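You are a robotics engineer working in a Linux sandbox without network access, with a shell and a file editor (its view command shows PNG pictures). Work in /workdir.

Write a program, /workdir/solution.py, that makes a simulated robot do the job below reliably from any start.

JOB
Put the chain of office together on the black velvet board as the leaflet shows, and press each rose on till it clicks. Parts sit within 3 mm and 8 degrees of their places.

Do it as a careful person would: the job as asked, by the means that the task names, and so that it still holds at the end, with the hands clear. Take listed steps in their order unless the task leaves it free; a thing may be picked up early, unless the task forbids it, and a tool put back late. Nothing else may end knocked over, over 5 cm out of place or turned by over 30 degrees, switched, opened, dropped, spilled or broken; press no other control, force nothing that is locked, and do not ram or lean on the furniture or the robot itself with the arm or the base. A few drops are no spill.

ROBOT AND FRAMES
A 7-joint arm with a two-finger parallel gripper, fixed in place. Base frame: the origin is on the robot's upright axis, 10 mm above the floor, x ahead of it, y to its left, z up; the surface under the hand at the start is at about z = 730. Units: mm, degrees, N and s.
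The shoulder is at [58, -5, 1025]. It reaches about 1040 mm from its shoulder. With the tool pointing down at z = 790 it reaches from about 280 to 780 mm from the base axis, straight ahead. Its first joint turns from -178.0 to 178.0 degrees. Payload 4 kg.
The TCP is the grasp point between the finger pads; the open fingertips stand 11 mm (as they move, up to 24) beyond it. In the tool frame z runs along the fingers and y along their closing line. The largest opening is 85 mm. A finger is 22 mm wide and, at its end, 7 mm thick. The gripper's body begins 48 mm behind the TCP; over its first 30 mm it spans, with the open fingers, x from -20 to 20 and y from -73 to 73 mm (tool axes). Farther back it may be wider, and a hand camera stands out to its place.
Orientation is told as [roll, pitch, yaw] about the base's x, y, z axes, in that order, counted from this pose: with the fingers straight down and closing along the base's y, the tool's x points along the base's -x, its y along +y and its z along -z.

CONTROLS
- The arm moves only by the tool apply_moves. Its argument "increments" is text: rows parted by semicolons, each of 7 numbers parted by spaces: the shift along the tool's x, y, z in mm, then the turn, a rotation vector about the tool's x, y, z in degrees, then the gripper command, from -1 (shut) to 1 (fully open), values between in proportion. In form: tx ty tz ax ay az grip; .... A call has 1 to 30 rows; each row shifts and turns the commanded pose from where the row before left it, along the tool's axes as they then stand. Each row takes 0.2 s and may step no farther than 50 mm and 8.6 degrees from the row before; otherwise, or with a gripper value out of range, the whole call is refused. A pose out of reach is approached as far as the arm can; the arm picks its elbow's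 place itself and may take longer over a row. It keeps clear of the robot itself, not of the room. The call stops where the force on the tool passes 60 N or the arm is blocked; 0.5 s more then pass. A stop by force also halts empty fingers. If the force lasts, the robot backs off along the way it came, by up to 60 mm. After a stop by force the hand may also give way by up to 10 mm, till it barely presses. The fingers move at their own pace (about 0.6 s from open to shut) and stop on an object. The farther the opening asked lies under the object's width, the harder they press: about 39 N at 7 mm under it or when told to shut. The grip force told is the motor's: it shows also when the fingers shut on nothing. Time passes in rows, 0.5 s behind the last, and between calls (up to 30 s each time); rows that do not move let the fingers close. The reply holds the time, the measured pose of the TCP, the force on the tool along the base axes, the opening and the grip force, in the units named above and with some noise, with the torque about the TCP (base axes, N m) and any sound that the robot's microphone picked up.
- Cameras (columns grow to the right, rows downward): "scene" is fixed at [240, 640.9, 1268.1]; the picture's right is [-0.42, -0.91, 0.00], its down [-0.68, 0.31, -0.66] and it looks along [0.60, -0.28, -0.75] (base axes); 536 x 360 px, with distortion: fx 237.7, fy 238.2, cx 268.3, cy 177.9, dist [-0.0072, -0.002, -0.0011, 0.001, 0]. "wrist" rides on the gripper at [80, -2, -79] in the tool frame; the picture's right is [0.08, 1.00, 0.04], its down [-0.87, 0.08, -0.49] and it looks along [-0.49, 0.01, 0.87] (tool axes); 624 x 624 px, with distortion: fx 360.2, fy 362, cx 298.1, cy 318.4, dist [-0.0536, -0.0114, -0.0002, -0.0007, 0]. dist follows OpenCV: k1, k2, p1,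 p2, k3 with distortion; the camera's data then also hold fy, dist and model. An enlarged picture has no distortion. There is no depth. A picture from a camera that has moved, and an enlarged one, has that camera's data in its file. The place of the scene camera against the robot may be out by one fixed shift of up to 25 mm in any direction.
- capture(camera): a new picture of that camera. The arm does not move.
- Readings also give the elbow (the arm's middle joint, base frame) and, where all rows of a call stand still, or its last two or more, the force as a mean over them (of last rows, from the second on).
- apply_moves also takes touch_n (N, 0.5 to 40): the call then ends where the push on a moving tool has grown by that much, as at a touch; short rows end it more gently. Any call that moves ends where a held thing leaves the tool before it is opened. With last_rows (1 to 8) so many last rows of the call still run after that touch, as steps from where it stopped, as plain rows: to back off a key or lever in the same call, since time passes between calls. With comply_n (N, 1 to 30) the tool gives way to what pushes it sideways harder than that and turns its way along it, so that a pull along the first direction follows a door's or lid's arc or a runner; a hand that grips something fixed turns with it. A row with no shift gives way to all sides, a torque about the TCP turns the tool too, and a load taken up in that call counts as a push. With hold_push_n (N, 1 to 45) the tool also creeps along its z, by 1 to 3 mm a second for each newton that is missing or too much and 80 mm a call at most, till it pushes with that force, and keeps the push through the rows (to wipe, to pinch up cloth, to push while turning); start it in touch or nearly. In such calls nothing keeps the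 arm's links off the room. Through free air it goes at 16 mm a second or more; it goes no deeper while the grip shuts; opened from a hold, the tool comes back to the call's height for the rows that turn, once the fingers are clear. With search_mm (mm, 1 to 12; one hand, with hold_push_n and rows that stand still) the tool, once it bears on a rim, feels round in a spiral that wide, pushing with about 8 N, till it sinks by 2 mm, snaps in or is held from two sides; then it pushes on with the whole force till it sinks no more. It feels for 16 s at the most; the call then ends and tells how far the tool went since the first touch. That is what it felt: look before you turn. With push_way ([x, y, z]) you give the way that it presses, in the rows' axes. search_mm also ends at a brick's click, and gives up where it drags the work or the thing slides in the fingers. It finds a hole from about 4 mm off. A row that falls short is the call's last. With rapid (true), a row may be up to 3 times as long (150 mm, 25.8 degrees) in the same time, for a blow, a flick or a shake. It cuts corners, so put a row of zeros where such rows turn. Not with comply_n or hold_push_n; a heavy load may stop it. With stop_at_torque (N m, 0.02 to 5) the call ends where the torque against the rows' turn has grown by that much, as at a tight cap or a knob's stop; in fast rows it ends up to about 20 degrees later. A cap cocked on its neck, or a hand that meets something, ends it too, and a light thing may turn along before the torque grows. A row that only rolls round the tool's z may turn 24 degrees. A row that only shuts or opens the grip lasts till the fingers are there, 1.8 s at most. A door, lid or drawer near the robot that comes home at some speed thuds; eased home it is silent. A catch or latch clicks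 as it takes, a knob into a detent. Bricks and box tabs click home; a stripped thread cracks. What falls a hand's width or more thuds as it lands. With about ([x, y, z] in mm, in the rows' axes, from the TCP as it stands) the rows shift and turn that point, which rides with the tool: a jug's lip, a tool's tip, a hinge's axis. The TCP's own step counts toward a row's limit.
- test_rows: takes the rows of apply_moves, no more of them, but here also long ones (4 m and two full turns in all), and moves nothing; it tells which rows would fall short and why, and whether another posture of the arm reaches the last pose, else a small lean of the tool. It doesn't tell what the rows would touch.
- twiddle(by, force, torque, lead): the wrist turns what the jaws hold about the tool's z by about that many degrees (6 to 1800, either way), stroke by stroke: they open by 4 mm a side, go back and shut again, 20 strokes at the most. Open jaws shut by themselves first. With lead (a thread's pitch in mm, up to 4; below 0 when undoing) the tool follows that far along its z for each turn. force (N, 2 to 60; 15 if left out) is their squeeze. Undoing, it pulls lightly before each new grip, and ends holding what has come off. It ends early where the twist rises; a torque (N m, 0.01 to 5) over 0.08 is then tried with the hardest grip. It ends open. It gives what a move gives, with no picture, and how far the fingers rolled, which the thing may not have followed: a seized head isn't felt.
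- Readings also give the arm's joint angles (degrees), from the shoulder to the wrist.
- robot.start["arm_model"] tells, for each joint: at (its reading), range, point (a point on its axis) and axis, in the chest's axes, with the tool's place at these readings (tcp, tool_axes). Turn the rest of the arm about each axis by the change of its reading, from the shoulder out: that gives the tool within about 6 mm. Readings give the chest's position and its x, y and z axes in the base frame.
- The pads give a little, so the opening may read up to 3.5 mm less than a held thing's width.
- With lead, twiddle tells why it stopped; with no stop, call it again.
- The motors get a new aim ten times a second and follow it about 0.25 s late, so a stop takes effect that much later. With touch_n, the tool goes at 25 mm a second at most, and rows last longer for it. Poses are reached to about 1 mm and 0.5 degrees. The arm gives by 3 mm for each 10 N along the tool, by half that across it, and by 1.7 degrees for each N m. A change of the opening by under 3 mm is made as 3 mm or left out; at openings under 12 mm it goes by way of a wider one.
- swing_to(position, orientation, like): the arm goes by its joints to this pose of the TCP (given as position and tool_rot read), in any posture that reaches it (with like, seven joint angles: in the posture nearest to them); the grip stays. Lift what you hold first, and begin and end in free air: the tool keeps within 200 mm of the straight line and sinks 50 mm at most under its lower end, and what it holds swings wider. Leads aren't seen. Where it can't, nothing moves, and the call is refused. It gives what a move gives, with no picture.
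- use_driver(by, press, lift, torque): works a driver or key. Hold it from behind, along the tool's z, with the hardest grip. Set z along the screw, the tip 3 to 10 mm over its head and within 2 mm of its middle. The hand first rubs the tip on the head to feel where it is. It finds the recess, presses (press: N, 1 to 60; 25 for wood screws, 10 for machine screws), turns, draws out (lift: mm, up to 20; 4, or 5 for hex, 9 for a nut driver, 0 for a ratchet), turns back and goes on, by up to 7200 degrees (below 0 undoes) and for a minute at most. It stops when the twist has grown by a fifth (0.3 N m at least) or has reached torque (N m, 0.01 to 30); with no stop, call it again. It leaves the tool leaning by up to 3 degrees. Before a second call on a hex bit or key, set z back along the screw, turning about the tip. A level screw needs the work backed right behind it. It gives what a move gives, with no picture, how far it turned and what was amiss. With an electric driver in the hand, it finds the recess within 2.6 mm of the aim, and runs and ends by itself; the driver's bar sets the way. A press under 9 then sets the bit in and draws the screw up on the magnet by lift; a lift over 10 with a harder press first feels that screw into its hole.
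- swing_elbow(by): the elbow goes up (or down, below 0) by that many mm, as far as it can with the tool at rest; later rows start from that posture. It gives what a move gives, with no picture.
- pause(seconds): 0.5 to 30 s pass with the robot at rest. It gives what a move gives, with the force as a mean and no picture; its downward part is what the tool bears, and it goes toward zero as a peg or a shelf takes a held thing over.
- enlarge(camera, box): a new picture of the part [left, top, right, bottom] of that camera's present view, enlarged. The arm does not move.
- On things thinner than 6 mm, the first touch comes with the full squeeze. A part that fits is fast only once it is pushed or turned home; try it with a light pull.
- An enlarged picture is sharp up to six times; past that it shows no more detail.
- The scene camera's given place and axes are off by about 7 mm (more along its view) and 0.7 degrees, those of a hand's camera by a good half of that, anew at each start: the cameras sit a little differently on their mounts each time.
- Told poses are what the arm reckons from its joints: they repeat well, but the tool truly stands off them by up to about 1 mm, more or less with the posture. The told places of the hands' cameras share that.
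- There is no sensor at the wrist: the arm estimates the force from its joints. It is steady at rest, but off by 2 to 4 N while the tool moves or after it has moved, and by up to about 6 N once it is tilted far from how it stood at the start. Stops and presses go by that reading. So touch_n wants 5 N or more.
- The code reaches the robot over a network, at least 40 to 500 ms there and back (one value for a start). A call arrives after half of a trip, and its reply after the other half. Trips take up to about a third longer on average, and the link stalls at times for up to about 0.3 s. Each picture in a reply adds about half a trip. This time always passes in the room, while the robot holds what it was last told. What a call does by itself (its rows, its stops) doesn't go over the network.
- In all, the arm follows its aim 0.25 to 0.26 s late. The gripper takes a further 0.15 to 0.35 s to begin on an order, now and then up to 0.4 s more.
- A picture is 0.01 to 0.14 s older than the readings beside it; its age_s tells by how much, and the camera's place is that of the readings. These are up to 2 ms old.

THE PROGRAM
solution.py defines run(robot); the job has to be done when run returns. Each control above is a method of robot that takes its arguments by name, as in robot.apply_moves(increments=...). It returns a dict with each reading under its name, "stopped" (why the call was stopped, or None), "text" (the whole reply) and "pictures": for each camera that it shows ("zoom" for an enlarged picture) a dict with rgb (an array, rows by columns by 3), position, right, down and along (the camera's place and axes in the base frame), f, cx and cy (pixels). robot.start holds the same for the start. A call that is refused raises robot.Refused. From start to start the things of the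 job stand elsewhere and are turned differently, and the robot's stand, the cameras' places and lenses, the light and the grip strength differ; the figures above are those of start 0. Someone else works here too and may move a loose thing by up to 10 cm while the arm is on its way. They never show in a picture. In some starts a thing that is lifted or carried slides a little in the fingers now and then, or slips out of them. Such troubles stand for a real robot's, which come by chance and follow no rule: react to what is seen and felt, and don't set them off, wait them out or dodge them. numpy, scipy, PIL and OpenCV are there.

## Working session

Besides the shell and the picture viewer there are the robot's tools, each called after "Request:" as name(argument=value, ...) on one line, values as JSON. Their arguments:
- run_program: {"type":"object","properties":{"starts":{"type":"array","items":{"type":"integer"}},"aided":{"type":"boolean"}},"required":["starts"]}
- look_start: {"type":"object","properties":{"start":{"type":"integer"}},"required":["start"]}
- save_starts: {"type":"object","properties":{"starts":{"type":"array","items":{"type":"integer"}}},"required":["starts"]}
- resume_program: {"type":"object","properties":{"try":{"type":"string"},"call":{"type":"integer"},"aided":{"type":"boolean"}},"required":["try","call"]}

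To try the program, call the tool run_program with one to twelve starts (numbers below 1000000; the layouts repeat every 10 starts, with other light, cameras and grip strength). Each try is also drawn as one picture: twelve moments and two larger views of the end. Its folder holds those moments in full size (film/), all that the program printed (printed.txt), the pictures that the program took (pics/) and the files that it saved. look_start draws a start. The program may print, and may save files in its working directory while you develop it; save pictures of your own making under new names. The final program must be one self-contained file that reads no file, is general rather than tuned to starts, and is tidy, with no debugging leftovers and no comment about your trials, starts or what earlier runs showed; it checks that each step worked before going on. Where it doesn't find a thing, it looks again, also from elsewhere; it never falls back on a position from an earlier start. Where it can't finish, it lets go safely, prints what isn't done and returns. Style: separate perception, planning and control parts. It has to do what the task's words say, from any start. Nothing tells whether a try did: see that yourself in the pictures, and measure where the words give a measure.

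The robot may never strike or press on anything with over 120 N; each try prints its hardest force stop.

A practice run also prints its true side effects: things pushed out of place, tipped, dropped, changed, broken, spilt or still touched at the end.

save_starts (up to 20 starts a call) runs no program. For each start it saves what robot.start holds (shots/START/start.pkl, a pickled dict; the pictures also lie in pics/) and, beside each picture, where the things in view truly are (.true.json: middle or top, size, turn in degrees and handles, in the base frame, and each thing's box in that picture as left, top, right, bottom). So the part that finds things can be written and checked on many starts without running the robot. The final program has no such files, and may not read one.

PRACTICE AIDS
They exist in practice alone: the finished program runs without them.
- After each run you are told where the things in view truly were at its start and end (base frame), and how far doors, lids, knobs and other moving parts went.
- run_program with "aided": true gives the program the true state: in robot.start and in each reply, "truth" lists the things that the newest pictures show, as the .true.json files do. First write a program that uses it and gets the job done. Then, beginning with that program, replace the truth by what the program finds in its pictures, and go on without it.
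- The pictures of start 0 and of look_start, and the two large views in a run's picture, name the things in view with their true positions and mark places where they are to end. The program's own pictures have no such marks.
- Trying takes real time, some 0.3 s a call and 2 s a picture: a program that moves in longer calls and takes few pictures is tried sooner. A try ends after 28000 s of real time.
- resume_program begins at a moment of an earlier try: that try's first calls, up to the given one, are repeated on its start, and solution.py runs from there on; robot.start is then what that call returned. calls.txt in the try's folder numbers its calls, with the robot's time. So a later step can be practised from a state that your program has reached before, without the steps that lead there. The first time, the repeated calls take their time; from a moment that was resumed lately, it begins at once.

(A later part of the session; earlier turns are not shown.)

```bash
cd /workdir && cat src/c_vision.py
```

```text
# =============================================================================
# Perception
# =============================================================================

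# How far a fit may stray from its guess: shifts along and turns about the base's axes.
LYING = (20, 20, 0.7, 0.1, 0.1, 20)
FREE = (20, 20, 6, 8, 8, 20)
HELD = (5, 5, 1, 3, 3, 10)
SEATED = (20, 20, 1, 4, 4, 20)
UNSCALED = (20, 20, 30, 2, 2, 5)
FOUND = 0.45    # the least score of a fit that counts
# Gilt, enamel and the nests all have more of this mix of colours than cloth or velvet.
LUSTRE = np.float32([0.6, 0.6, -0.5])


def camera_frame(picture):
    pose = np.eye(4)
    pose[:3] = np.stack([picture[k] for k in ("right", "down", "along", "position")], 1)
    return pose


class View:
    """A picture, its camera, and the boxes (pose, low, high) that hide parts of it."""

    def __init__(self, picture, mount_error=np.eye(4), blinds=()):
        self.rgb = np.asarray(picture["rgb"], np.float32)
        self.told = camera_frame(picture)
        self.pose = self.told @ mount_error
        self.focal = np.array([picture["f"], picture.get("fy", picture["f"])])
        self.centre = np.array([picture["cx"], picture["cy"]])
        self.distortion = picture.get("dist", np.zeros(5))
        self.blinds = list(blinds)
        self.lustre = np.log(np.maximum(self.rgb @ LUSTRE, 0) + 20)
        self.tones = cv2.GaussianBlur(20 * np.sqrt(self.rgb + 30), (0, 0), 0.8)

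    @property
    def size(self):
        return np.array(self.rgb.shape[1::-1])

    def project(self, points):
        local = apply(inverse(self.pose), points)
        x, y = np.moveaxis(local[..., :2] / np.maximum(local[..., 2:], 1e-3), -1, 0)
        k1, k2, p1, p2, k3 = self.distortion
        r2 = np.minimum(x * x + y * y, 4.0)
        gain = np.maximum(1 + r2 * (k1 + r2 * (k2 + r2 * k3)), 0.75)
        bent = np.stack([x * gain + 2 * p1 * x * y + p2 * (r2 + 2 * x * x),
                         y * gain + 2 * p2 * x * y + p1 * (r2 + 2 * y * y)], -1)
        return np.clip(bent * self.focal + self.centre, -1e4, 1e4)

    def pixel_size(self, point):
        """Width of one pixel at the point."""
        return max(apply(inverse(self.pose), point)[2], 1.0) / self.focal[0]

    def sees(self, points):
        """Which of the points lie in the picture with no blind before them."""
        pixels = self.project(points)
        seen = ((pixels > 3) & (pixels < self.size - 4)).all(-1)
        for pose, low, high in self.blinds:
            eye = apply(inverse(pose), self.pose[:3, 3])
            ray = apply(inverse(pose), points) - eye + 1e-9
            first, second = (low - eye) / ray, (high - eye) / ray
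            enter = np.minimum(first, second).max(-1)
            leave = np.maximum(first, second).min(-1)
            seen &= (enter > leave) | (enter > 1) | (leave < 0)
        return seen

    def sample(self, image, points, blur=0.0):
        """The image's values at a grid of points; blur is in pixels."""
        if blur > 0.4:
            image = cv2.GaussianBlur(image, (0, 0), blur)
        return cv2.remap(image, self.project(points).astype(np.float32), None,
                         cv2.INTER_LINEAR, borderMode=cv2.BORDER_REPLICATE)


@dataclass
class Sighting:
    pose: np.ndarray
    score: float


def best_of(sightings):
    return max(sightings, key=lambda sighting: sighting.score)


def match_outline(view, shape, guess, reach, cell, turns, floor=None):
    """Search the plane of guess, reach far and at the given turns, for the shape's outline.

    Gives the best sighting or, with floor, all that score more, the best first.
    """
    order = 1 if shape.bright else 2    # squaring makes opposite slopes alike
    outline = shape.edges[shape.edges[:, 9] > 0]
    height = np.median(outline[:, 2])
    plane = guess @ frame((0, 0, height))
    half = reach + shape.radius + 8 + 2 * cell
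    grid = plane_grid(half, half, cell)
    points = apply(plane, grid)
    flat = view.sample(view.lustre, points, 0.45 * cell / view.pixel_size(plane[:3, 3]))
    flat = cv2.GaussianBlur(flat, (0, 0), 0.7)
    slope = (cv2.Sobel(flat, -1, 1, 0) + 1j * cv2.Sobel(flat, -1, 0, 1)) / 8
    slope *= view.sees(points) / np.hypot(np.abs(slope), 0.05)
    size = (fft.next_fast_len(len(flat)),) * 2
    spectrum = fft.fft2(slope.astype(np.complex64) ** order, size)
    eye = apply(inverse(plane), view.pose[:3, 3])
    best, best_turn = np.full(flat.shape, -1.0), np.zeros(flat.shape)
    for turn in turns:
        edges = placed_edges(frame((0, 0, -height), turn), outline)
        spots = edges[:, :2] + (edges[:, :2] - eye[:2]) * edges[:, 2:3] / (eye[2] - edges[:, 2:3])
        columns, rows = np.round(spots / cell).astype(int).T
        pattern = np.zeros(size, np.complex64)
        np.add.at(pattern, (rows % size[0], columns % size[1]),
                  (1j * edges[:, 3] - edges[:, 4]) ** order)
        score = fft.ifft2(spectrum * fft.fft2(pattern).conj()).real[:len(flat), :len(flat)]
        best_turn[score > best] = turn
        best = np.maximum(best, score)
    best = np.where(np.abs(grid).max(-1) <= reach, best / len(outline), -1)
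    if floor is None:
        peaks = [np.unravel_index(best.argmax(), best.shape)]
    else:
        peaks = zip(*np.nonzero((best > floor) & (best == cv2.dilate(best, np.ones((9, 9))))))
    found = [Sighting(guess @ frame(grid[p], best_turn[p]), best[p]) for p in peaks]
    return sorted(found, key=lambda sighting: -sighting.score)


def find_edges(view, edges, reach, bright):
    """Look across each edge, up to reach pixels far, for a step in the picture.

    Gives which edges are in view, which were found, their pixels and their normals.
    """
    pixels = view.project(edges[:, :3])
    along = view.project(edges[:, :3] + 0.1 * edges[:, 3:6]) - pixels
    along /= np.linalg.norm(along, axis=1, keepdims=True) + 1e-9
    normals = np.stack([along[:, 1], -along[:, 0]], 1)
    sight = view.pose[:3, 3] - edges[:, :3]
    shown = view.sees(edges[:, :3])
    shown &= (sight * edges[:, 6:9]).sum(1) > 0.2 * np.linalg.norm(sight, axis=1)

    offsets = np.arange(-np.ceil(reach) - 1, np.ceil(reach) + 1.1, 0.5)
    probes = (pixels[:, None] + offsets[None, :, None] * normals[:, None]).astype(np.float32)
    profile = cv2.remap(view.tones, probes, None, cv2.INTER_CUBIC, borderMode=cv2.BORDER_REPLICATE)
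    change = profile[:, 2:] - profile[:, :-2]
    strength = np.sqrt(change ** 2 @ np.float32([0.45, 0.45, 0.1]))
    wrong_way = bright & (edges[:, 9:] > 0) & (change[:, 1:-1] @ LUSTRE < 0)
    before, here, after = strength[:, :-2], strength[:, 1:-1], strength[:, 2:]
    offsets = offsets[2:-2]
    merit = ((here >= before) & (here > after) & (here > 2.5) & ~wrong_way) * np.minimum(here, 14)
    merit = merit * np.exp(-2 * (offsets / reach) ** 2)
    pick = np.arange(len(edges)), merit.argmax(1)
    bend = np.minimum(before[pick] - 2 * here[pick] + after[pick], -1e-6)
    offset = offsets[pick[1]] + np.clip(0.25 * (before[pick] - after[pick]) / bend, -0.5, 0.5)
    return shown, shown & (merit[pick] > 0), pixels + offset[:, None] * normals, normals


def fit_edges(view, shape, guess, freedom, slack):
    """Move the shape from guess till its edges lie on the picture's, up to slack mm away.

    The score is the share of the edges in view that were found where they belong.
    """
    pixel = view.pixel_size(guess[:3, 3])
    step, prior = np.zeros(6), np.diag(1.0 / np.square(freedom))
    for reach in np.maximum(np.geomspace(slack, 0.35, 5 + round(slack)) / pixel, 1.5):
        edges = placed_edges(nudged(guess, step), shape.edges)
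        shown, found, pixels, normals = find_edges(view, edges, reach, shape.bright)
        if found.sum() < 12:
            return Sighting(guess, 0.0)

        def misses(trial):
            points = apply(nudged(guess, trial), shape.edges[found, :3])
            return ((view.project(points) - pixels[found]) * normals[found]).sum(1)

        miss = misses(step)
        slopes = np.stack([misses(step + 0.01 * unit) - miss for unit in np.eye(6)], 1) / 0.01
        for _ in range(4):
            weights = 40 / len(miss) / ((reach / 5) ** 2 + miss ** 2)
            step -= np.linalg.solve(slopes.T @ (weights[:, None] * slopes) + prior,
                                    slopes.T @ (weights * miss) + prior @ step)
            miss = misses(step)
    hits = (np.abs(miss) < max(0.18 / pixel, 0.7)).sum()
    return Sighting(nudged(guess, step), hits / max(shown.sum(), 0.3 * len(shown)))


def turn_to_petals(view, shape, pose):
    """The rose's pose turned to where its petals are: its round outline doesn't tell."""
    petals = shape.edges[shape.edges[:, 9] == 0]

    def contrast(turn):
        edges = placed_edges(pose @ frame(yaw=turn), petals)
        inward = np.cross(pose[:3, 2], edges[:, 3:6])
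        inner, outer = view.sample(view.tones, np.stack([edges[:, :3] + 1.2 * inward,
                                                         edges[:, :3] - 0.7 * inward]))
        return np.sqrt(np.linalg.norm(inner - outer, axis=1))[view.sees(edges[:, :3])].sum()

    return pose @ frame(yaw=max(range(-36, 36, 2), key=contrast))


def match_near(view, shape, guess, reach, spread):
    """The best match for the shape's outline within reach mm and spread degrees of guess."""
    cell = max(0.6, view.pixel_size(guess[:3, 3]))
    count = 0 if shape.name == "rose" else int(np.radians(spread) * shape.radius / cell / 1.5)
    turns = np.linspace(-spread, spread, 2 * count + 1) if count else [0]
    best = match_outline(view, shape, guess, reach, cell, turns)[0]
    if shape.name == "rose" and not shape.overturned:
        best.pose = turn_to_petals(view, shape, best.pose)
    return best


def locate(view, shape, guess, reach, spread, freedom=LYING, slack=1.5):
    """Find the shape within reach mm and spread degrees of guess, as exactly as can be."""
    def fit(look):
        near = match_near(view, look, guess, reach, spread)
        return best_of(fit_edges(view, look, start, freedom, slack) for start in (near.pose, guess))

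    seen = fit(shape)
    return seen if seen.score > 0.7 else best_of([seen, fit(shape.on_gilt())])


def locate_held(view, shape, guess, closing_line):
    """Find a part in the fingers, where it may have slid, or tipped about their closing line."""
    def fit(slide, tip):
        start = nudged(guess, [0, 0, -slide, *tip * closing_line])
        return locate(view, shape, start, 8, 16, HELD, 2)

    seen = fit(0, 0)
    if seen.score > 0.75:
        return seen
    shifted = best_of(fit(slide, tip) for slide in (-2, 1.5, 3, 6) for tip in (0, -7, 7, -15, 15))
    return shifted if shifted.score > seen.score + 0.08 else seen


def locate_seated(view, shape, seat):
    """Find a part on its seat, where the things under it confuse its outline."""
    look = shape.on_gilt() if shape.name == "link" else shape
    starts = [seat] + [frame(2 * direction(way)) @ seat for way in range(0, 360, 60)]
    return best_of(fit_edges(view, look, start, SEATED, 2) for start in starts)


def ornament_colour(view, shape, pose):
    """The colour where a rose has its petals and a link its jewel; glare turns gilt pale."""
    radius = shape.radius * (0.55 if shape.name == "rose" else 0.1)
    ring = circle_edges((0, 0, shape.edges[:, 2].max()), radius, 40)[None, :, :3]
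    red, green, blue = np.median(view.sample(view.rgb, apply(pose, ring))[0], axis=0)
    if shape.name == "link":
        return "gilt" if red > max(0.92 * green, 45) else "green"
    if red > 2.2 * green:
        return "red"
    return "gilt" if blue + 5 < 0.55 * green else "white"


def shows_its_side(view, shape, pose):
    """Whether a part lies on the same side as the shape: links and roses have plain backs."""
    return (shape.name not in ("link", "rose")
            or (ornament_colour(view, shape, pose) == "gilt") == shape.overturned)


@dataclass(eq=False)
class Part:
    shape: Shape
    pose: np.ndarray
    colour: str = ""
    score: float = 0.0
    step: object = None     # of the leaflet, once the part is fitted
    astray: bool = False    # fitted, but not seen in its place at the last check

    @property
    def kind(self):
        return f"{self.colour} {self.shape.name}".strip()

    def points(self):
        return apply(self.pose, self.shape.edges[:, :3])

    def blind(self):
        corners = self.shape.edges[:, :3]
        return self.pose, corners.min(0) * (1, 1, 0), np.minimum(corners.max(0), (1e3, 1e3, 7))

    def cylinders(self):
        """Its body in the base frame, as rows of x, y, radius and top."""
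        body = self.shape.body
        tops = apply(self.pose, body[:, [0, 1, 3]])
        return np.column_stack([tops[:, :2], body[:, 2], tops[:, 2]])

    def overlaps(self, other):
        """Whether the two lie so far in each other that they can't both be there."""
        mine, theirs = self.cylinders()[:, None], other.cylinders()[None]
        distance = np.linalg.norm(mine[..., :2] - theirs[..., :2], axis=-1)
        return (distance < 0.8 * np.maximum(mine[..., 2], theirs[..., 2])).any()


def distinct(parts):
    """The parts without those that a better sighting explains."""
    kept = []
    for part in sorted(parts, key=lambda p: -p.score - 0.3 * (p.shape.name == "pendant")):
        if not any(part.overlaps(other) for other in kept):
            kept.append(part)
    return kept


def rough_matches(view, shape, plane, reach):
    """Where the shape may lie within reach of the plane's origin, the likeliest first."""
    turns = [0] if shape.name == "rose" else np.arange(0, shape.period, 240 / shape.radius)
    return match_outline(view, shape, plane, reach, 1.5, turns, 0.42)


def confirm(view, shape, guess, freedom):
    """The part that a rough match stands for, scored by its outline and by its fine edges."""
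    outline = match_near(view, shape, guess, 3, 6)
    seen = fit_edges(view, shape, outline.pose, freedom, 1.5)
    colour = ornament_colour(view, shape, seen.pose) if shape.name == "rose" else ""
    score = (outline.score + seen.score) / 2 if shows_its_side(view, shape, seen.pose) else 0.0
    return Part(shape, seen.pose, colour, score)


def detect_parts(view, shapes, centre, reach, ground):
    """All parts that lie flat within reach of the point centre; ground gives what is under one."""
    parts = []
    for name in ("pendant", "plate", "link", "rose"):
        for rough in rough_matches(view, shapes[name], frame(centre), reach)[:10]:
            spot = rough.pose[:3, 3]
            ray = spot - view.pose[:3, 3]
            guess = frame(spot + ray * (ground(spot)[2] - spot[2]) / ray[2], yaw_of(rough.pose))
            parts.append(confirm(view, shapes[name], guess, (20, 20, 2, 0.1, 0.1, 20)))
    return [part for part in parts if part.score > 0.66]


def detect_leaning(view, shape, centre, reach):
    """Matches for a part that lies askew on other things near the point centre."""
    slants = [(0, 0)] + [(tilt, way) for tilt in (12, 24) for way in range(0, 360, 45)]
    planes = [frame(centre + (0, 0, height), way, tilt)
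              for height in (4, 14) for tilt, way in slants]
    parts = [confirm(view, look, rough.pose, FREE)
             for plane, look in itertools.product(planes, (shape, shape.on_gilt()))
             for rough in rough_matches(view, look, plane, reach)[:4]]
    return [replace(part, shape=shape) for part in parts if part.score > 0.6]


def detect_board(view, height):
    """The best match for the board on a level plane, as a sighting and a scale."""
    def search(guess, reach, cell, turns, scales):
        board = make_shapes(1.0)["board"]
        return max(((match_outline(view, board.scaled(scale), guess, reach, cell, turns)[0], scale)
                    for scale in scales), key=lambda match: match[0].score)

    seen, scale = search(frame((200, 0, height)), 700, 8, range(0, 360, 4), (0.94, 1.02, 1.1, 1.18))
    return search(seen.pose, 20, 2.5, [*range(-5, 6), *range(175, 186)],
                  scale + np.linspace(-0.06, 0.06, 9))
```

```bash
cd /workdir && cat src/d_mapping.py src/e_planning.py
```

```text
def calibrate(sightings, board_height=None):
    """Reconcile (view, pose, scale) sightings of the board, and its height as felt.

    Gives the camera's error on its mount, the board's pose and its scale.
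    """
    marks, samples = marked_board_edges()[:, :3], []
    for view, pose, scale in sightings:
        points = marks[view.sees(apply(pose, scale * marks))]
        samples.append((view.told, points, apply(inverse(view.pose) @ pose, scale * points)))

    def unpack(values):
        return nudged(np.eye(4), values[:6]), frame(values[6:9], values[9]), values[10]

    def misses(values):
        error, board, size = unpack(values)
        rows = [values[:6] / (4, 4, 4, 0.5, 0.5, 0.5), [(size - scale) / 0.05]]
        if board_height is not None:
            rows.append([(board[2, 3] - board_height) / 0.1])
        for told, points, seen in samples:
            local = apply(inverse(told @ error) @ board, size * points)
            across = local[:, :2] - seen[:, :2] * local[:, 2:] / seen[:, 2:]
            rows.append(across.ravel() / (0.2 * np.sqrt(len(points))))
        return np.concatenate(rows)

    guess = [*np.zeros(6), *pose[:3, 3], yaw_of(pose), scale]
    return unpack(least_squares(misses, guess, x_scale="jac").x)


def find_leaflet(view, table):
    """The leaflet's foot behind the board: a pose with y to its back, and its half length."""
    cell = 2.0
    grid = plane_grid(450, 150, cell) + (0, 230, 0)
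    points = apply(table, grid)
    seen = view.sees(points)
    paleness = np.sqrt(view.sample(view.rgb, points, 0.8)[..., 1])
    page = seen & (paleness > np.percentile(paleness[seen], (35, 93)).mean())
    page = cv2.morphologyEx(page.astype(np.uint8), cv2.MORPH_CLOSE, np.ones((3, 3)))
    page = ndimage.binary_fill_holes(page).astype(np.uint8)
    page = cv2.morphologyEx(page, cv2.MORPH_OPEN, np.ones((5, 5)))
    outlines = cv2.findContours(page, cv2.RETR_EXTERNAL, cv2.CHAIN_APPROX_NONE)[0]
    if not outlines:
        return None
    columns, rows = max(outlines, key=cv2.contourArea)[:, 0].T
    rim = grid[rows, columns][rows < len(grid) - 1]

    def foot_at(turn):
        local = apply(frame(yaw=-turn), rim)
        return local[np.abs(local[:, 1] - np.sort(local[:, 1])[:100].max()) < 2.5]

    turn = max(np.arange(-35, 35, 0.5), key=lambda turn: len(foot_at(turn)))
    foot = foot_at(turn)
    if len(foot) * cell < 250:
        return None
    middle = (foot.min(0) + foot.max(0)) / 2
    return table @ frame(yaw=turn) @ frame(middle), np.ptp(foot[:, 0]) / 2


def read_rose_colours(view, page):
    """The roses' colours from the left, as the leaflet's view from above shows them, or None.

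    That view is the one dark rectangle on page, which is a grid of points.
    """
    picture = view.sample(view.rgb, page)
    picture /= np.percentile(picture, 70, axis=(0, 1)) + 1
    dark = cv2.morphologyEx(np.uint8(picture[..., 1] < 0.5), cv2.MORPH_OPEN, np.ones((3, 3)))
    places = np.array([nest_frame(i)[:2, 3] for i in range(5)])
    low = np.array([-BOARD_HALF, BOARD_FRONT]) - BOARD_FRAME
    shares = (places - low) / (np.array([BOARD_HALF, BOARD_BACK]) + BOARD_FRAME - low)
    for blob in cv2.findContours(dark, cv2.RETR_LIST, cv2.CHAIN_APPROX_SIMPLE)[0]:
        left, top, width, height = cv2.boundingRect(blob)
        filled = cv2.contourArea(cv2.convexHull(blob)) / (width * height)
        if width > 60 and 1.4 < width / height < 2.1 and filled > 0.85:
            spots = np.round((left, top) + shares * (width, height)).astype(int)
            red, green, _ = cv2.medianBlur(picture, 5)[spots[:, 1], spots[:, 0]].T
            if red.min() > 0.25:
                return ["red" if r > 1.7 * g else "white" for r, g in zip(red, green)]
    return None


def map_table(views, table):
    """The cloth's rectangle as a pose and half sizes, and circles round bulky things on it."""
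    cell = 4.0
    grid = plane_grid(900, 600, cell)
    points = apply(table, grid)
    x, y = np.abs(grid[..., 0]), np.abs(grid[..., 1])
    beside_board = (x > 240) & (x < 400) & (y < 100)
    cloth = np.zeros(x.shape, np.uint8)
    for view in views:
        seen = view.sees(points)
        if (seen & beside_board).sum() < 200:
            continue
        colour = np.log(view.sample(view.rgb, points, 1.2) + 10)
        change = colour - np.median(colour[seen & beside_board], axis=0)
        shade = change.mean(-1)
        tint = np.linalg.norm(change - shade[..., None], axis=-1)
        cloth |= seen & (tint < 0.11) & (shade > -0.8) & (shade < 0.45)
    cloth = cv2.morphologyEx(cloth, cv2.MORPH_OPEN, np.ones((3, 3)))
    _, labels = cv2.connectedComponents(cloth)
    cloth = np.isin(labels, labels[beside_board & (labels > 0)])
    centre, size, turn = cv2.minAreaRect(grid[cloth][:, :2].astype(np.float32))
    half = np.array(size if abs(wrapped(turn, 180)) < 45 else size[::-1]) / 2
    outline = frame((*centre, 0), wrapped(turn, 90))

    inside = (np.abs(apply(inverse(outline), grid)[..., :2]) < half - 8).all(-1)
    other = cv2.morphologyEx((inside & ~cloth).astype(np.uint8), cv2.MORPH_OPEN,
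                             cv2.getStructuringElement(cv2.MORPH_ELLIPSE, (11, 11)))
    circles = []
    for blob in cv2.findContours(other, cv2.RETR_EXTERNAL, cv2.CHAIN_APPROX_NONE)[0]:
        spots = points[blob[:, 0, 1], blob[:, 0, 0], :2].astype(np.float32)
        middle, radius = cv2.minEnclosingCircle(spots)
        if radius < 110:
            circles.append((*middle, radius))
    return table @ outline, half, circles


BULKY_HEIGHT = 60.0     # allowed for other things that stand on the table
LEVEL = 3.5             # the most tilt of a part that counts as lying flat


class Site:
    """What is known of the table and of everything on it."""

    def __init__(self, board, scale):
        self.set_board(board, scale)
        self.parts = []
        self.rose_colours = None    # from the left, as the leaflet shows them
        self.bulky = np.zeros((0, 4))
        # Until they are seen, the leaflet counts as wide and close and the table as large.
        self.leaflet = self.table @ frame((0, BOARD_BACK * scale + 10, 0))
        self.leaflet_half = 250.0
        self.outline, self.outline_half = self.table, np.array([900.0, 600.0])

    def set_board(self, board, scale):
        self.board, self.scale, self.shapes = board, scale, make_shapes(scale)
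        self.table = raised(board, -BOARD_THICKNESS * scale)
        places = ([("pendant" if i == 2 else "plate", nest_frame(i, scale)) for i in range(5)]
                  + [("link", link_frame(i, scale)) for i in range(4)])
        self.chain = np.vstack([Part(self.shapes[name], board @ place).cylinders()
                                for name, place in places])

    def set_table(self, outline, half, circles):
        self.outline, self.outline_half = outline, half
        self.parts = [part for part in self.parts if self.on_table(part.pose[:3, 3])]
        top = self.table[2, 3]
        self.bulky = np.reshape([(x, y, radius, top + BULKY_HEIGHT) for x, y, radius in circles
                                 if radius > 40 and self.elbowroom(np.array([[x, y, top]])) > 10],
                                (-1, 4))

    def loose(self, kind):
        return [part for part in self.parts if part.kind == kind and not part.step]

    def uncovered(self):
        """The fitted parts on which no other one is fitted."""
        fitted = [part for part in self.parts if part.step]
        return [part for part in fitted
                if not any(other.pose[2, 3] > part.pose[2, 3] + 2
                           and gap(other.pose, part.pose) < 50 * self.scale for other in fitted)]

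    def chain_distance(self, points):
        """Least level distance of the points from where the chain goes."""
        return cylinder_distance(points * (1, 1, 0), self.chain)

    def in_the_way(self):
        """The loose parts that lie where the chain goes, the uppermost first."""
        parts = [part for part in self.parts
                 if not part.step and self.chain_distance(part.points()) < 10]
        return sorted(parts, key=lambda part: -part.pose[2, 3])

    def is_new(self, part):
        """Whether a sighting lies where a part can, and isn't one of the known parts."""
        spot = part.pose[:3, 3]
        alike = ("plate", "pendant") if part.shape.name == "plate" else (part.shape.name,)
        return (self.on_table(spot) and self.leaflet_distance(spot) > -10
                and not any(other.shape.name in alike and gap(other.pose, part.pose) < 15
                            for other in self.parts))

    def note_parts(self, view, centre, reach):
        """Bring the loose parts within reach of the point centre up to date with the picture."""
        middle = (*centre[:2], (self.table[2, 3] + self.board[2, 3]) / 2)
        found = distinct(detect_parts(view, self.shapes, middle, reach, self.ground))

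        def outdated(part):
            shown = view.sees(part.points()).all() and gap(part.pose, frame(centre)) < reach
            return not part.step and (shown or any(part.overlaps(other) for other in found))

        doubted = [part for part in self.parts if outdated(part)]
        confirmed = [part for part in doubted
                     if locate(view, part.shape, part.pose, 5, 6).score > FOUND + 0.1]
        self.parts = [part for part in self.parts if part not in doubted]
        self.parts += [part for part in distinct(found + confirmed) if self.is_new(part)]

    def note_fallen_part(self, view, centre, kind):
        """Look near the point centre for a part that lies askew or on its face."""
        colour, _, name = kind.rpartition(" ")
        found = detect_leaning(view, self.shapes[name], centre, 90)
        if f"overturned {name}" in self.shapes:
            found += [replace(part, colour=colour) for part in
                      detect_leaning(view, self.shapes[f"overturned {name}"], centre, 90)]
        self.parts += distinct([p for p in found if p.kind == kind and self.is_new(p)])[:1]

    def resting(self, pose):
        """A part's pose made level and put on the ground, as far as it lies about so."""
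        if tilt_of(pose) > LEVEL:
            return pose
        ground = self.ground(pose[:3, 3])
        return frame(ground if pose[2, 3] < ground[2] + 2.5 else pose[:3, 3], yaw_of(pose))

    def leaflet_page(self):
        """A grid of points on the right half of the leaflet's lower row of pictures."""
        grid = plane_grid(0.6, 0.3, 0.003) + (0.6, 0.3, 0)
        return apply(self.leaflet @ frame(roll=60), self.leaflet_half * grid)

    def board_distance(self, points):
        """How far the points are from the board with its frame; below 0 within it."""
        x, y, z = np.moveaxis(apply(inverse(self.board), points) / self.scale, -1, 0)
        sideways = np.maximum.reduce([np.abs(x) - BOARD_HALF, BOARD_FRONT - y, y - BOARD_BACK])
        return self.scale * np.maximum(sideways - BOARD_FRAME, z)

    def on_board(self, point):
        return self.board_distance([point[0], point[1], self.table[2, 3]]) < 0

    def ground(self, point):
        """The point of the board or the table that lies under this one."""
        return np.array([*point[:2], (self.board if self.on_board(point) else self.table)[2, 3]])

    def on_table(self, point):
        return (np.abs(apply(inverse(self.outline), point)[:2]) < self.outline_half).all()

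    def leaflet_distance(self, points):
        x, y, z = np.moveaxis(apply(inverse(self.leaflet), points), -1, 0)
        half = self.leaflet_half
        return np.maximum.reduce([0.45 * z - 0.89 * y, np.abs(x) - half, y - half, z - 1.3 * half])

    def headroom(self, points):
        """Least distance of the points from the leaflet, bulky things and the room around."""
        x, y, _ = apply(inverse(self.outline), points).T
        room = 70 + min(self.outline_half[0] - np.abs(x).max(), self.outline_half[1] - y.max())
        return min(room, self.leaflet_distance(points).min(), cylinder_distance(points, self.bulky))

    def elbowroom(self, points, part=None):
        """Least distance of the points from all parts but this one."""
        others = [other.cylinders() for other in self.parts if other is not part]
        return cylinder_distance(points, np.vstack([np.zeros((0, 4))] + others))


def cylinder_distance(points, cylinders):
    """Least distance of the points from upright cylinders, given as x, y, radius and top."""
    aside = np.linalg.norm(points[:, None, :2] - cylinders[:, :2], axis=-1) - cylinders[:, 2]
    return np.maximum(aside, points[:, None, 2] - cylinders[:, 3]).min(initial=1e3)


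# =============================================================================
# Planning
# =============================================================================

LEANS = (0, 5, -5, 10, -10, 15, -15, 20, -20, 25, -25, 30, -30, 35, 40, 45, 50, 55, 60)
MOST_LEAN = {"pendant": 15, "plate": 15, "link": 15, "rose": 10}   # while fitting a part
TURNING_LEANS = -35, 77     # between which the hand goes to stand a part on its edge
CARRY_GAP = 9.0         # between a carried part and the highest of the others
FINGER_GAP = 5.5        # on each side of a part, before it is gripped
RELEASE_GAP = 3.0       # and after it is let go
FULLY_OPEN = 85.0
RESTING_PLACES = ((130, -48), (95, -58), (155, -78), (155, -15), (80, -80))     # on the board


@dataclass(frozen=True, eq=False)
class Step:
    kind: str            # of the part that it takes
    place: str
    seat: str            # the shape that shows exactly where the part goes
    pose: np.ndarray
    depth: float         # how far the part sinks into or over its seat

    @property
    def shape(self):
        return self.kind.split()[-1]

    def __str__(self):
        return f"{self.kind} {self.place}"


def leaflet_steps(site):
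    """The leaflet's steps in their order. Nests are counted from the left."""
    def plate(kind, i):
        return Step(kind, f"in nest {i + 1}", "nest", site.board @ nest_frame(i, site.scale),
                    NEST_TOP * site.scale)

    def link(i):
        return Step("link", f"between plates {i + 1} and {i + 2}", "pegs",
                    site.board @ link_frame(i, site.scale), (PEG_TOP - PLATE_TOP) * site.scale)

    def rose(colour, i):
        return Step(f"{colour} rose", f"on plate {i + 1}", "post",
                    site.board @ rose_frame(i, site.scale), (POST_TOP - ROSE_SEAT) * site.scale)

    return ([plate("pendant", 2)] + [plate("plate", i) for i in (0, 1, 3, 4)]
            + [link(i) for i in range(4)]
            + [rose(colour, i) for colour in ("red", "white") for i in range(5)
               if site.rose_colours[i] == colour])


def shortfall(value, wanted):
    return max(0.0, wanted - value)


class Kinematics:
    """Relates tool poses to joint angles; of the arm's postures it picks that with the elbow up."""

    def __init__(self, start, tool):
        model, chest = start["arm_model"], np.array(start["chest axes"])
        points = np.array(model["point"] + [model["tcp"]]) @ chest + start["chest position"]
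        self.joints = list(zip(points, np.array(model["axis"]) @ chest, model["at"]))
        self.start_tool = tool
        self.shoulder = np.array([*points[0, :2], points[1, 2]])
        self.upper_arm, self.forearm, self.hand = np.linalg.norm(np.diff(points[1::2], axis=0),
                                                                 axis=1)
        self.limits = np.array(model["range"])

    def tool_pose(self, angles):
        pose = np.eye(4)
        for (point, axis, start), angle in zip(self.joints, angles):
            turn = np.array([0, 0, 0, *axis]) * (angle - start)
            pose = pose @ nudged(frame(point), turn) @ frame(-point)
        return pose @ self.start_tool

    def azimuth(self, point):
        x, y = point[:2] - self.shoulder[:2]
        return np.degrees(np.arctan2(y, x))

    def twist(self, pose):
        """How far the hand's camera side is turned from straight outward."""
        return wrapped(yaw_of(pose[:, 1:]) + 90 - self.azimuth(pose[:3, 3]))

    def posture(self, pose):
        """The seven joint angles for a tool pose; out of reach, the elbow is straight."""
        def angle(first, second, axis):
            return np.arctan2(np.cross(first, second) @ axis, first @ second)

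        fingers = pose[:3, 2]
        wrist = pose[:3, 3] - self.hand * fingers - self.shoulder
        bend = np.arccos(np.clip((wrist @ wrist - self.upper_arm ** 2 - self.forearm ** 2)
                                 / (2 * self.upper_arm * self.forearm), -1, 1))
        swing = np.arctan2(wrist[1], wrist[0])
        nod = (np.arctan2(np.hypot(*wrist[:2]), wrist[2])
               - np.arctan2(self.forearm * np.sin(bend),
                            self.upper_arm + self.forearm * np.cos(bend)))
        _, elbow_axis, forearm = Rotation.from_euler("yz", [nod + bend, swing]).as_matrix().T
        wrist_axis = np.cross(forearm, fingers) + 1e-6 * elbow_axis
        wrist_axis *= np.sign(wrist_axis @ elbow_axis) / np.linalg.norm(wrist_axis)
        return np.degrees([swing, nod, 0, bend, angle(elbow_axis, wrist_axis, -forearm),
                           angle(forearm, fingers, wrist_axis),
                           angle(np.cross(fingers, wrist_axis), pose[:3, 0], -fingers)])

    def strain(self, pose):
        """A cost for coming near the joints' limits; infinite out of reach."""
        angles = self.posture(pose)
        spare = np.minimum(angles - self.limits[:, 0], self.limits[:, 1] - angles)
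        spare[6] = min(spare[6], self.limits[6, 1] - abs(self.twist(pose)))
        if spare.min() < 1 or spare[6] < 8 or angles[3] < 10:
            return np.inf
        return (shortfall(angles[3], 35) + 2 * shortfall(spare[:6].min(), 5)
                + 0.4 * shortfall(spare[6], 45))


@functools.lru_cache(maxsize=None)
def hand_points(opening):
    """Points all over the hand and the wrist, in the tool frame."""
    points = []
    for low, high in finger_boxes(opening) + CAMERA_BOXES + [WRIST_BOX]:
        spacing = 7.5 if high[2] > 0 else 18 if high[2] > -60 else 30
        axes = [np.linspace(a, b, int(np.ceil((b - a) / spacing)) + 1) for a, b in zip(low, high)]
        points += itertools.product(*axes)
    return np.array(points)


def hold_frame(grip, side, lean):
    """The tool's pose in the frame of a part that it holds."""
    tool = hand_frame((0, 0, 0), grip.across + side, lean)
    tip = fingertip_reach(grip.width)
    # A leaning pad meets the part with its lower corner.
    contact = apply(tool, (-11 * np.clip(lean / 40, -1, 1), 0, tip))
    lowest = apply(tool, (-11 * np.sign(lean), 0, tip))[2]
    tool[:3, 3] = -contact[0], grip.centre_y - contact[1], grip.tip_height - lowest
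    return tool


@dataclass
class Transfer:
    """How to take a part and where to put it: on its seat, or down for a better grip."""
    cost: float
    part: Part = None
    grip: Grip = None
    hold: np.ndarray = None
    goal: np.ndarray = None
    final: bool = False


class Planner:
    def __init__(self, kinematics, site):
        self.kinematics, self.site = kinematics, site
        self.failed_grasps = []     # tool poses

    @property
    def carry_level(self):
        return self.site.board[2, 3] + (ROSE_SEAT + ROSE_TOP) * self.site.scale + CARRY_GAP

    def aloft(self, pose):
        """A part's pose raised to the height at which it is carried."""
        droop = 30 * np.sin(np.radians(tilt_of(pose)))
        return raised(pose, self.carry_level + droop - pose[2, 3])

    def beside(self, tool, step, distance):
        """The tool moved off the step's seat so that the camera sees it, to the front if it can."""
        options = [frame(distance * direction(yaw_of(tool) + turn)) @ tool
                   for turn in range(125, 240, 22)]
        return min(options, key=lambda option: min(self.pose_cost(option, 50), 1e3)
                   + apply(inverse(step.pose), option[:3, 3])[1] / 5)

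    def pose_cost(self, tool, opening):
        """A cost for strained joints and for coming near anything tall."""
        cost = self.kinematics.strain(tool)
        if cost == np.inf:
            return cost
        room = self.site.headroom(apply(tool, hand_points(round(opening))))
        return cost + 0.8 * shortfall(room, 30) + 10 * shortfall(room, 10) if room > 0 else np.inf

    def hold_cost(self, part, pose, hold, opening):
        """A cost for taking up or putting down the part at this pose."""
        tool = pose @ hold
        cost = max(self.pose_cost(tool, opening), self.kinematics.strain(self.aloft(pose) @ hold))
        if cost == np.inf:
            return cost
        points = apply(tool, hand_points(round(opening)))
        points = points[points[:, 2] < pose[2, 3] + 45]
        room = self.site.elbowroom(points, part)
        if not self.site.on_board(pose[:3, 3]):
            room = min(room, self.site.board_distance(points).min())
        room = min(room, 5 + 2 * (points[:, 2].min() - self.site.ground(pose[:3, 3])[2]))
        failures = sum(gap(tool, other) < 8 and abs(tool[:3, 1] @ other[:3, 1]) > 0.97
                       for other in self.failed_grasps)
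        return cost + 2 * shortfall(room, 5) + 25 * shortfall(room, 1.5) + 60 * failures

    def holds(self, part, exact):
        """Ways to take the part, or those to fit it with, as (cost, grip, hold), cheapest first."""
        pose, ways = self.site.resting(part.pose), []
        for grip, side, lean in itertools.product(part.shape.grips, (90, -90), LEANS):
            if exact and (grip.rough or abs(lean) > MOST_LEAN[part.shape.name]):
                continue
            hold = hold_frame(grip, side, lean)
            cost = self.hold_cost(part, pose, hold, grip.width + 2 * FINGER_GAP)
            if cost < np.inf:
                slope = abs((pose @ hold)[2, 1])
                ways.append((cost + grip.cost + abs(lean) + 100 * slope, grip, hold))
        return sorted(ways, key=lambda way: way[0])

    def direct_transfer(self, part, holds, step):
        best = Transfer(np.inf)
        for cost, grip, hold in holds:
            if cost >= best.cost:
                break
            for turn in np.arange(0, 360, part.shape.period):
                goal = step.pose @ frame(yaw=turn)
                total = cost + self.hold_cost(part, goal, hold, grip.width + 2 * RELEASE_GAP)
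                if total < best.cost:
                    best = Transfer(total, part, grip, hold, goal, True)
        return best

    def turning_transfer(self, part, pose):
        """How to stand an overturned part on its edge, so that it topples onto its back."""
        ways = []
        for grip, side in itertools.product(part.shape.grips, (90, -90)):
            hold, turned = (hold_frame(grip, side, lean) for lean in TURNING_LEANS)
            upended = turned @ inverse(hold)
            lowest = min(apply(upended, part.shape.edges[:, :3])[:, 2].min(),
                         apply(turned, hand_points(round(grip.width)))[:, 2].min() - 9)
            goal = pose @ raised(upended, -lowest)
            cost = sum(self.hold_cost(part, end, hold, grip.width + 2 * FINGER_GAP)
                       for end in (pose, goal))
            # A wrist that straightens on the way may flip over.
            cost += shortfall(self.kinematics.posture(goal @ hold)[5], 50)
            ways.append(Transfer(cost + grip.cost, part, grip, hold, goal))
        return min(ways, key=lambda way: way.cost)

    def resting_poses(self, part):
        """Poses on the bare front of the board where the part can be gripped anew."""
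        site, poses = self.site, []
        rim = part.shape.edges[::2, :3] * (1, 1, 0)
        middle = frame((0, -(rim[:, 1].min() + rim[:, 1].max()) / 2, 0))
        for x, y in RESTING_PLACES:
            for side, turn in itertools.product((-1, 1), range(0, 360, 20)):
                pose = site.board @ frame(site.scale * np.array([side * x, y, 0]), turn) @ middle
                points = apply(pose, rim)
                if (min(site.elbowroom(points, part), site.chain_distance(points)) > 16
                        and site.board_distance(points - (0, 0, 20)).max() < -7):
                    poses.append(pose)
            if len(poses) > 40:
                break
        return poses

    def nearest_rest(self, part, hold, tool):
        """The resting pose that the tool gets to most easily with the part in it."""
        return min(self.resting_poses(part), default=levelled(tool @ inverse(hold)),
                   key=lambda pose: 5 * self.pose_cost(pose @ hold, 50)
                   + np.linalg.norm(step_between(tool, pose @ hold)))

    def staged_transfer(self, part, step):
        """The best way to put the part where a direct transfer can take it on."""
        options = []
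        poses = self.resting_poses(part)
        for (cost, grip, hold), pose in itertools.product(self.holds(part, False)[:3], poses):
            turn = self.kinematics.twist(pose @ hold) - self.kinematics.twist(part.pose @ hold)
            cost += self.hold_cost(part, pose, hold, grip.width + 2 * FINGER_GAP)
            cost += 50 + gap(pose, part.pose) / 100 + abs(turn) / 30
            if cost < np.inf:
                options.append(Transfer(cost, part, grip, hold, pose))
        best = Transfer(np.inf)
        for option in sorted(options, key=lambda option: option.cost):
            if option.cost + 10 >= best.cost:
                break
            onward = self.onward_cost(part, option.goal, step)
            if option.cost + onward < best.cost:
                best = replace(option, cost=option.cost + onward)
        return best

    def onward_cost(self, part, pose, step):
        if part.shape.overturned:
            return self.turning_transfer(part, pose).cost
        ways = []
        for grip, side, lean in itertools.product(part.shape.grips, (90, -90), (0, 10, -10)):
            if not grip.rough:
                hold = hold_frame(grip, side, lean)
                cost = self.kinematics.strain(pose @ hold) + grip.cost + abs(lean)
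                ways.append((cost, grip, hold))
        return self.direct_transfer(part, sorted(ways, key=lambda way: way[0]), step).cost

    def transfer(self, parts, step):
        """The best next transfer of one of the parts toward the step's seat, or None."""
        options = [self.turning_transfer(part, self.site.resting(part.pose))
                   if part.shape.overturned
                   else self.direct_transfer(part, self.holds(part, True), step)
                   for part in parts
                   if tilt_of(part.pose) <= LEVEL and part not in self.site.in_the_way()]
        if all(option.cost > 55 for option in options):
            options += [self.staged_transfer(part, step) for part in parts]
        # Parts that rest on the board go first, so that there is always room for another.
        return min((option for option in options if option.cost < np.inf), default=None,
                   key=lambda option: option.cost - 30 * self.site.on_board(option.part.pose[:3, 3]))

    def viewpoint(self, camera, point, distance, twist=0.0, lean=15.0):
        """A tool pose, about as asked, from which the camera sees the point past the fingers."""
        aim = camera + distance * np.array([-0.22, 0, 0.975])
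        options = []
        for turn, tilt in itertools.product((0, 20, -20, 45, -45, 90, -90), range(-15, 60, 5)):
            tool = hand_frame(point, self.kinematics.azimuth(point) + twist + turn, tilt)
            tool = tool @ frame(-aim)
            if tool[2, 3] > self.carry_level + 30:
                cost = 3 * self.pose_cost(tool, FULLY_OPEN) + abs(tilt - lean) + abs(turn) / 2
                options.append((cost, tool))
        cost, tool = min(options, key=lambda option: option[0])
        return tool if cost < np.inf else None

    def sweep(self, start, end):
        """Poses on the line from start to end, turning the way that the last joint can go."""
        arm = self.kinematics
        turn = wrapped(arm.azimuth(end[:3, 3]) - arm.azimuth(start[:3, 3]))
        spin = np.array([0, 0, 0, 0, 0, turn + arm.twist(end) - arm.twist(start)])
        rest = step_between(start, nudged(end, -spin))
        count = max(np.linalg.norm(rest[:3]) / 32, (abs(spin[5]) + np.linalg.norm(rest[3:])) / 8)
        shares = np.linspace(0, 1, int(count) + 2)[1:]
        return [nudged(nudged(start, share * rest), share * spin) for share in shares]

    def route(self, start, end, opening, load):
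        """Poses from start to end that keep the hand and its load (tool frame) clear."""
        points = np.vstack([hand_points(round(opening)), *load])

        def room(pose):
            return self.site.headroom(apply(pose, points))

        def detours(pose):
            inward = -120 * direction(self.kinematics.azimuth(pose[:3, 3]))
            forward = -max(apply(inverse(self.site.board), pose[:3, 3])[1], 0)
            return [[]] + [[frame(way) @ pose] for way in (inward, forward * self.site.board[:3, 1])]

        wanted = min(30, room(start) - 2, room(end) - 2)
        options = []
        for first, second in itertools.product(detours(start), detours(end)):
            stops = [start, *first, *second, end]
            poses = [pose for a, b in zip(stops, stops[1:]) for pose in self.sweep(a, b)]
            risk = 10 * shortfall(min(map(room, poses)), wanted)
            risk += 40 * any(self.kinematics.strain(pose) == np.inf for pose in poses[:-1])
            if not risk and len(stops) == 2:
                return poses
            options.append((risk + len(poses), poses))
        return min(options, key=lambda option: option[0])[1]
```

```bash
cd /workdir && cat dev/multi.py dev/runlib.py; python dev/multi.py 3 420 019_start104:-255 019_start104:-265 019_start104:-267 019_start104:-270 019_start104:-202 019_start104:-196
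```

```text
from runlib import *
# multi.py cols size run:n ... (negative n: no overlay)
R={};ims=[]
for a in sys.argv[3:]:
    r,n=a.split(':');k=int(n);n=abs(k);R.setdefault(r,Run(r));v=R[r].view(n);im=bgr(v);t=f'{r} #{n}'
    for f in R[r].F:
        if f[0]==n and k>0: draw(im,v,Shape('',f[2],0,0),f[3]);t+=f' {f[1]} {f[6]:.2f}'
    cv2.putText(im,t,(4,22),0,0.7,(0,255,255),2);ims.append(im)
mont(ims,int(sys.argv[1]),int(sys.argv[2]))
from common import *
class Run:
    def __init__(s,run):
        s.run=run; s.F=pickle.load(open(f'runs/{run}/fits.pkl','rb'))
        s.lines=open(f'runs/{run}/log.txt').read().split('\n')
        L=[l.split() for l in s.lines if l.startswith('#') and l.split()[1] in('enlarge','capture')]
        s.files=dict(zip([int(l[0][1:]) for l in L],[f for f in sorted(glob.glob(f'runs/{run}/pics/*.png'),key=lambda f:int(os.path.basename(f).split('_')[0])) if '/000_' not in f][-len(L):]))
        S=pickle.load(open(f'runs/{run}/site.pkl','rb'))
        s.site=Site(S[0],S[1]); s.site.leaflet,s.site.leaflet_half,s.site.outline,s.site.outline_half,s.site.bulky=S[2:7]; s.parts=S[7]
        s.site.rose_colours=['red','white','red','white','red']
        s.steps=leaflet_steps(s.site)
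    def view(s,n,own=False):
        v=View(pic(s.files[n]))
        last=[f for f in s.F if f[1]!='marked board'][0]
        err=inverse(View(pic(s.files[last[0]])).told)@last[4]
        v.pose=v.told@err
        for f in s.F:
            if f[0]==n: v.pose,v.blinds=f[4],f[5][:None if own else 13]
        return v
```

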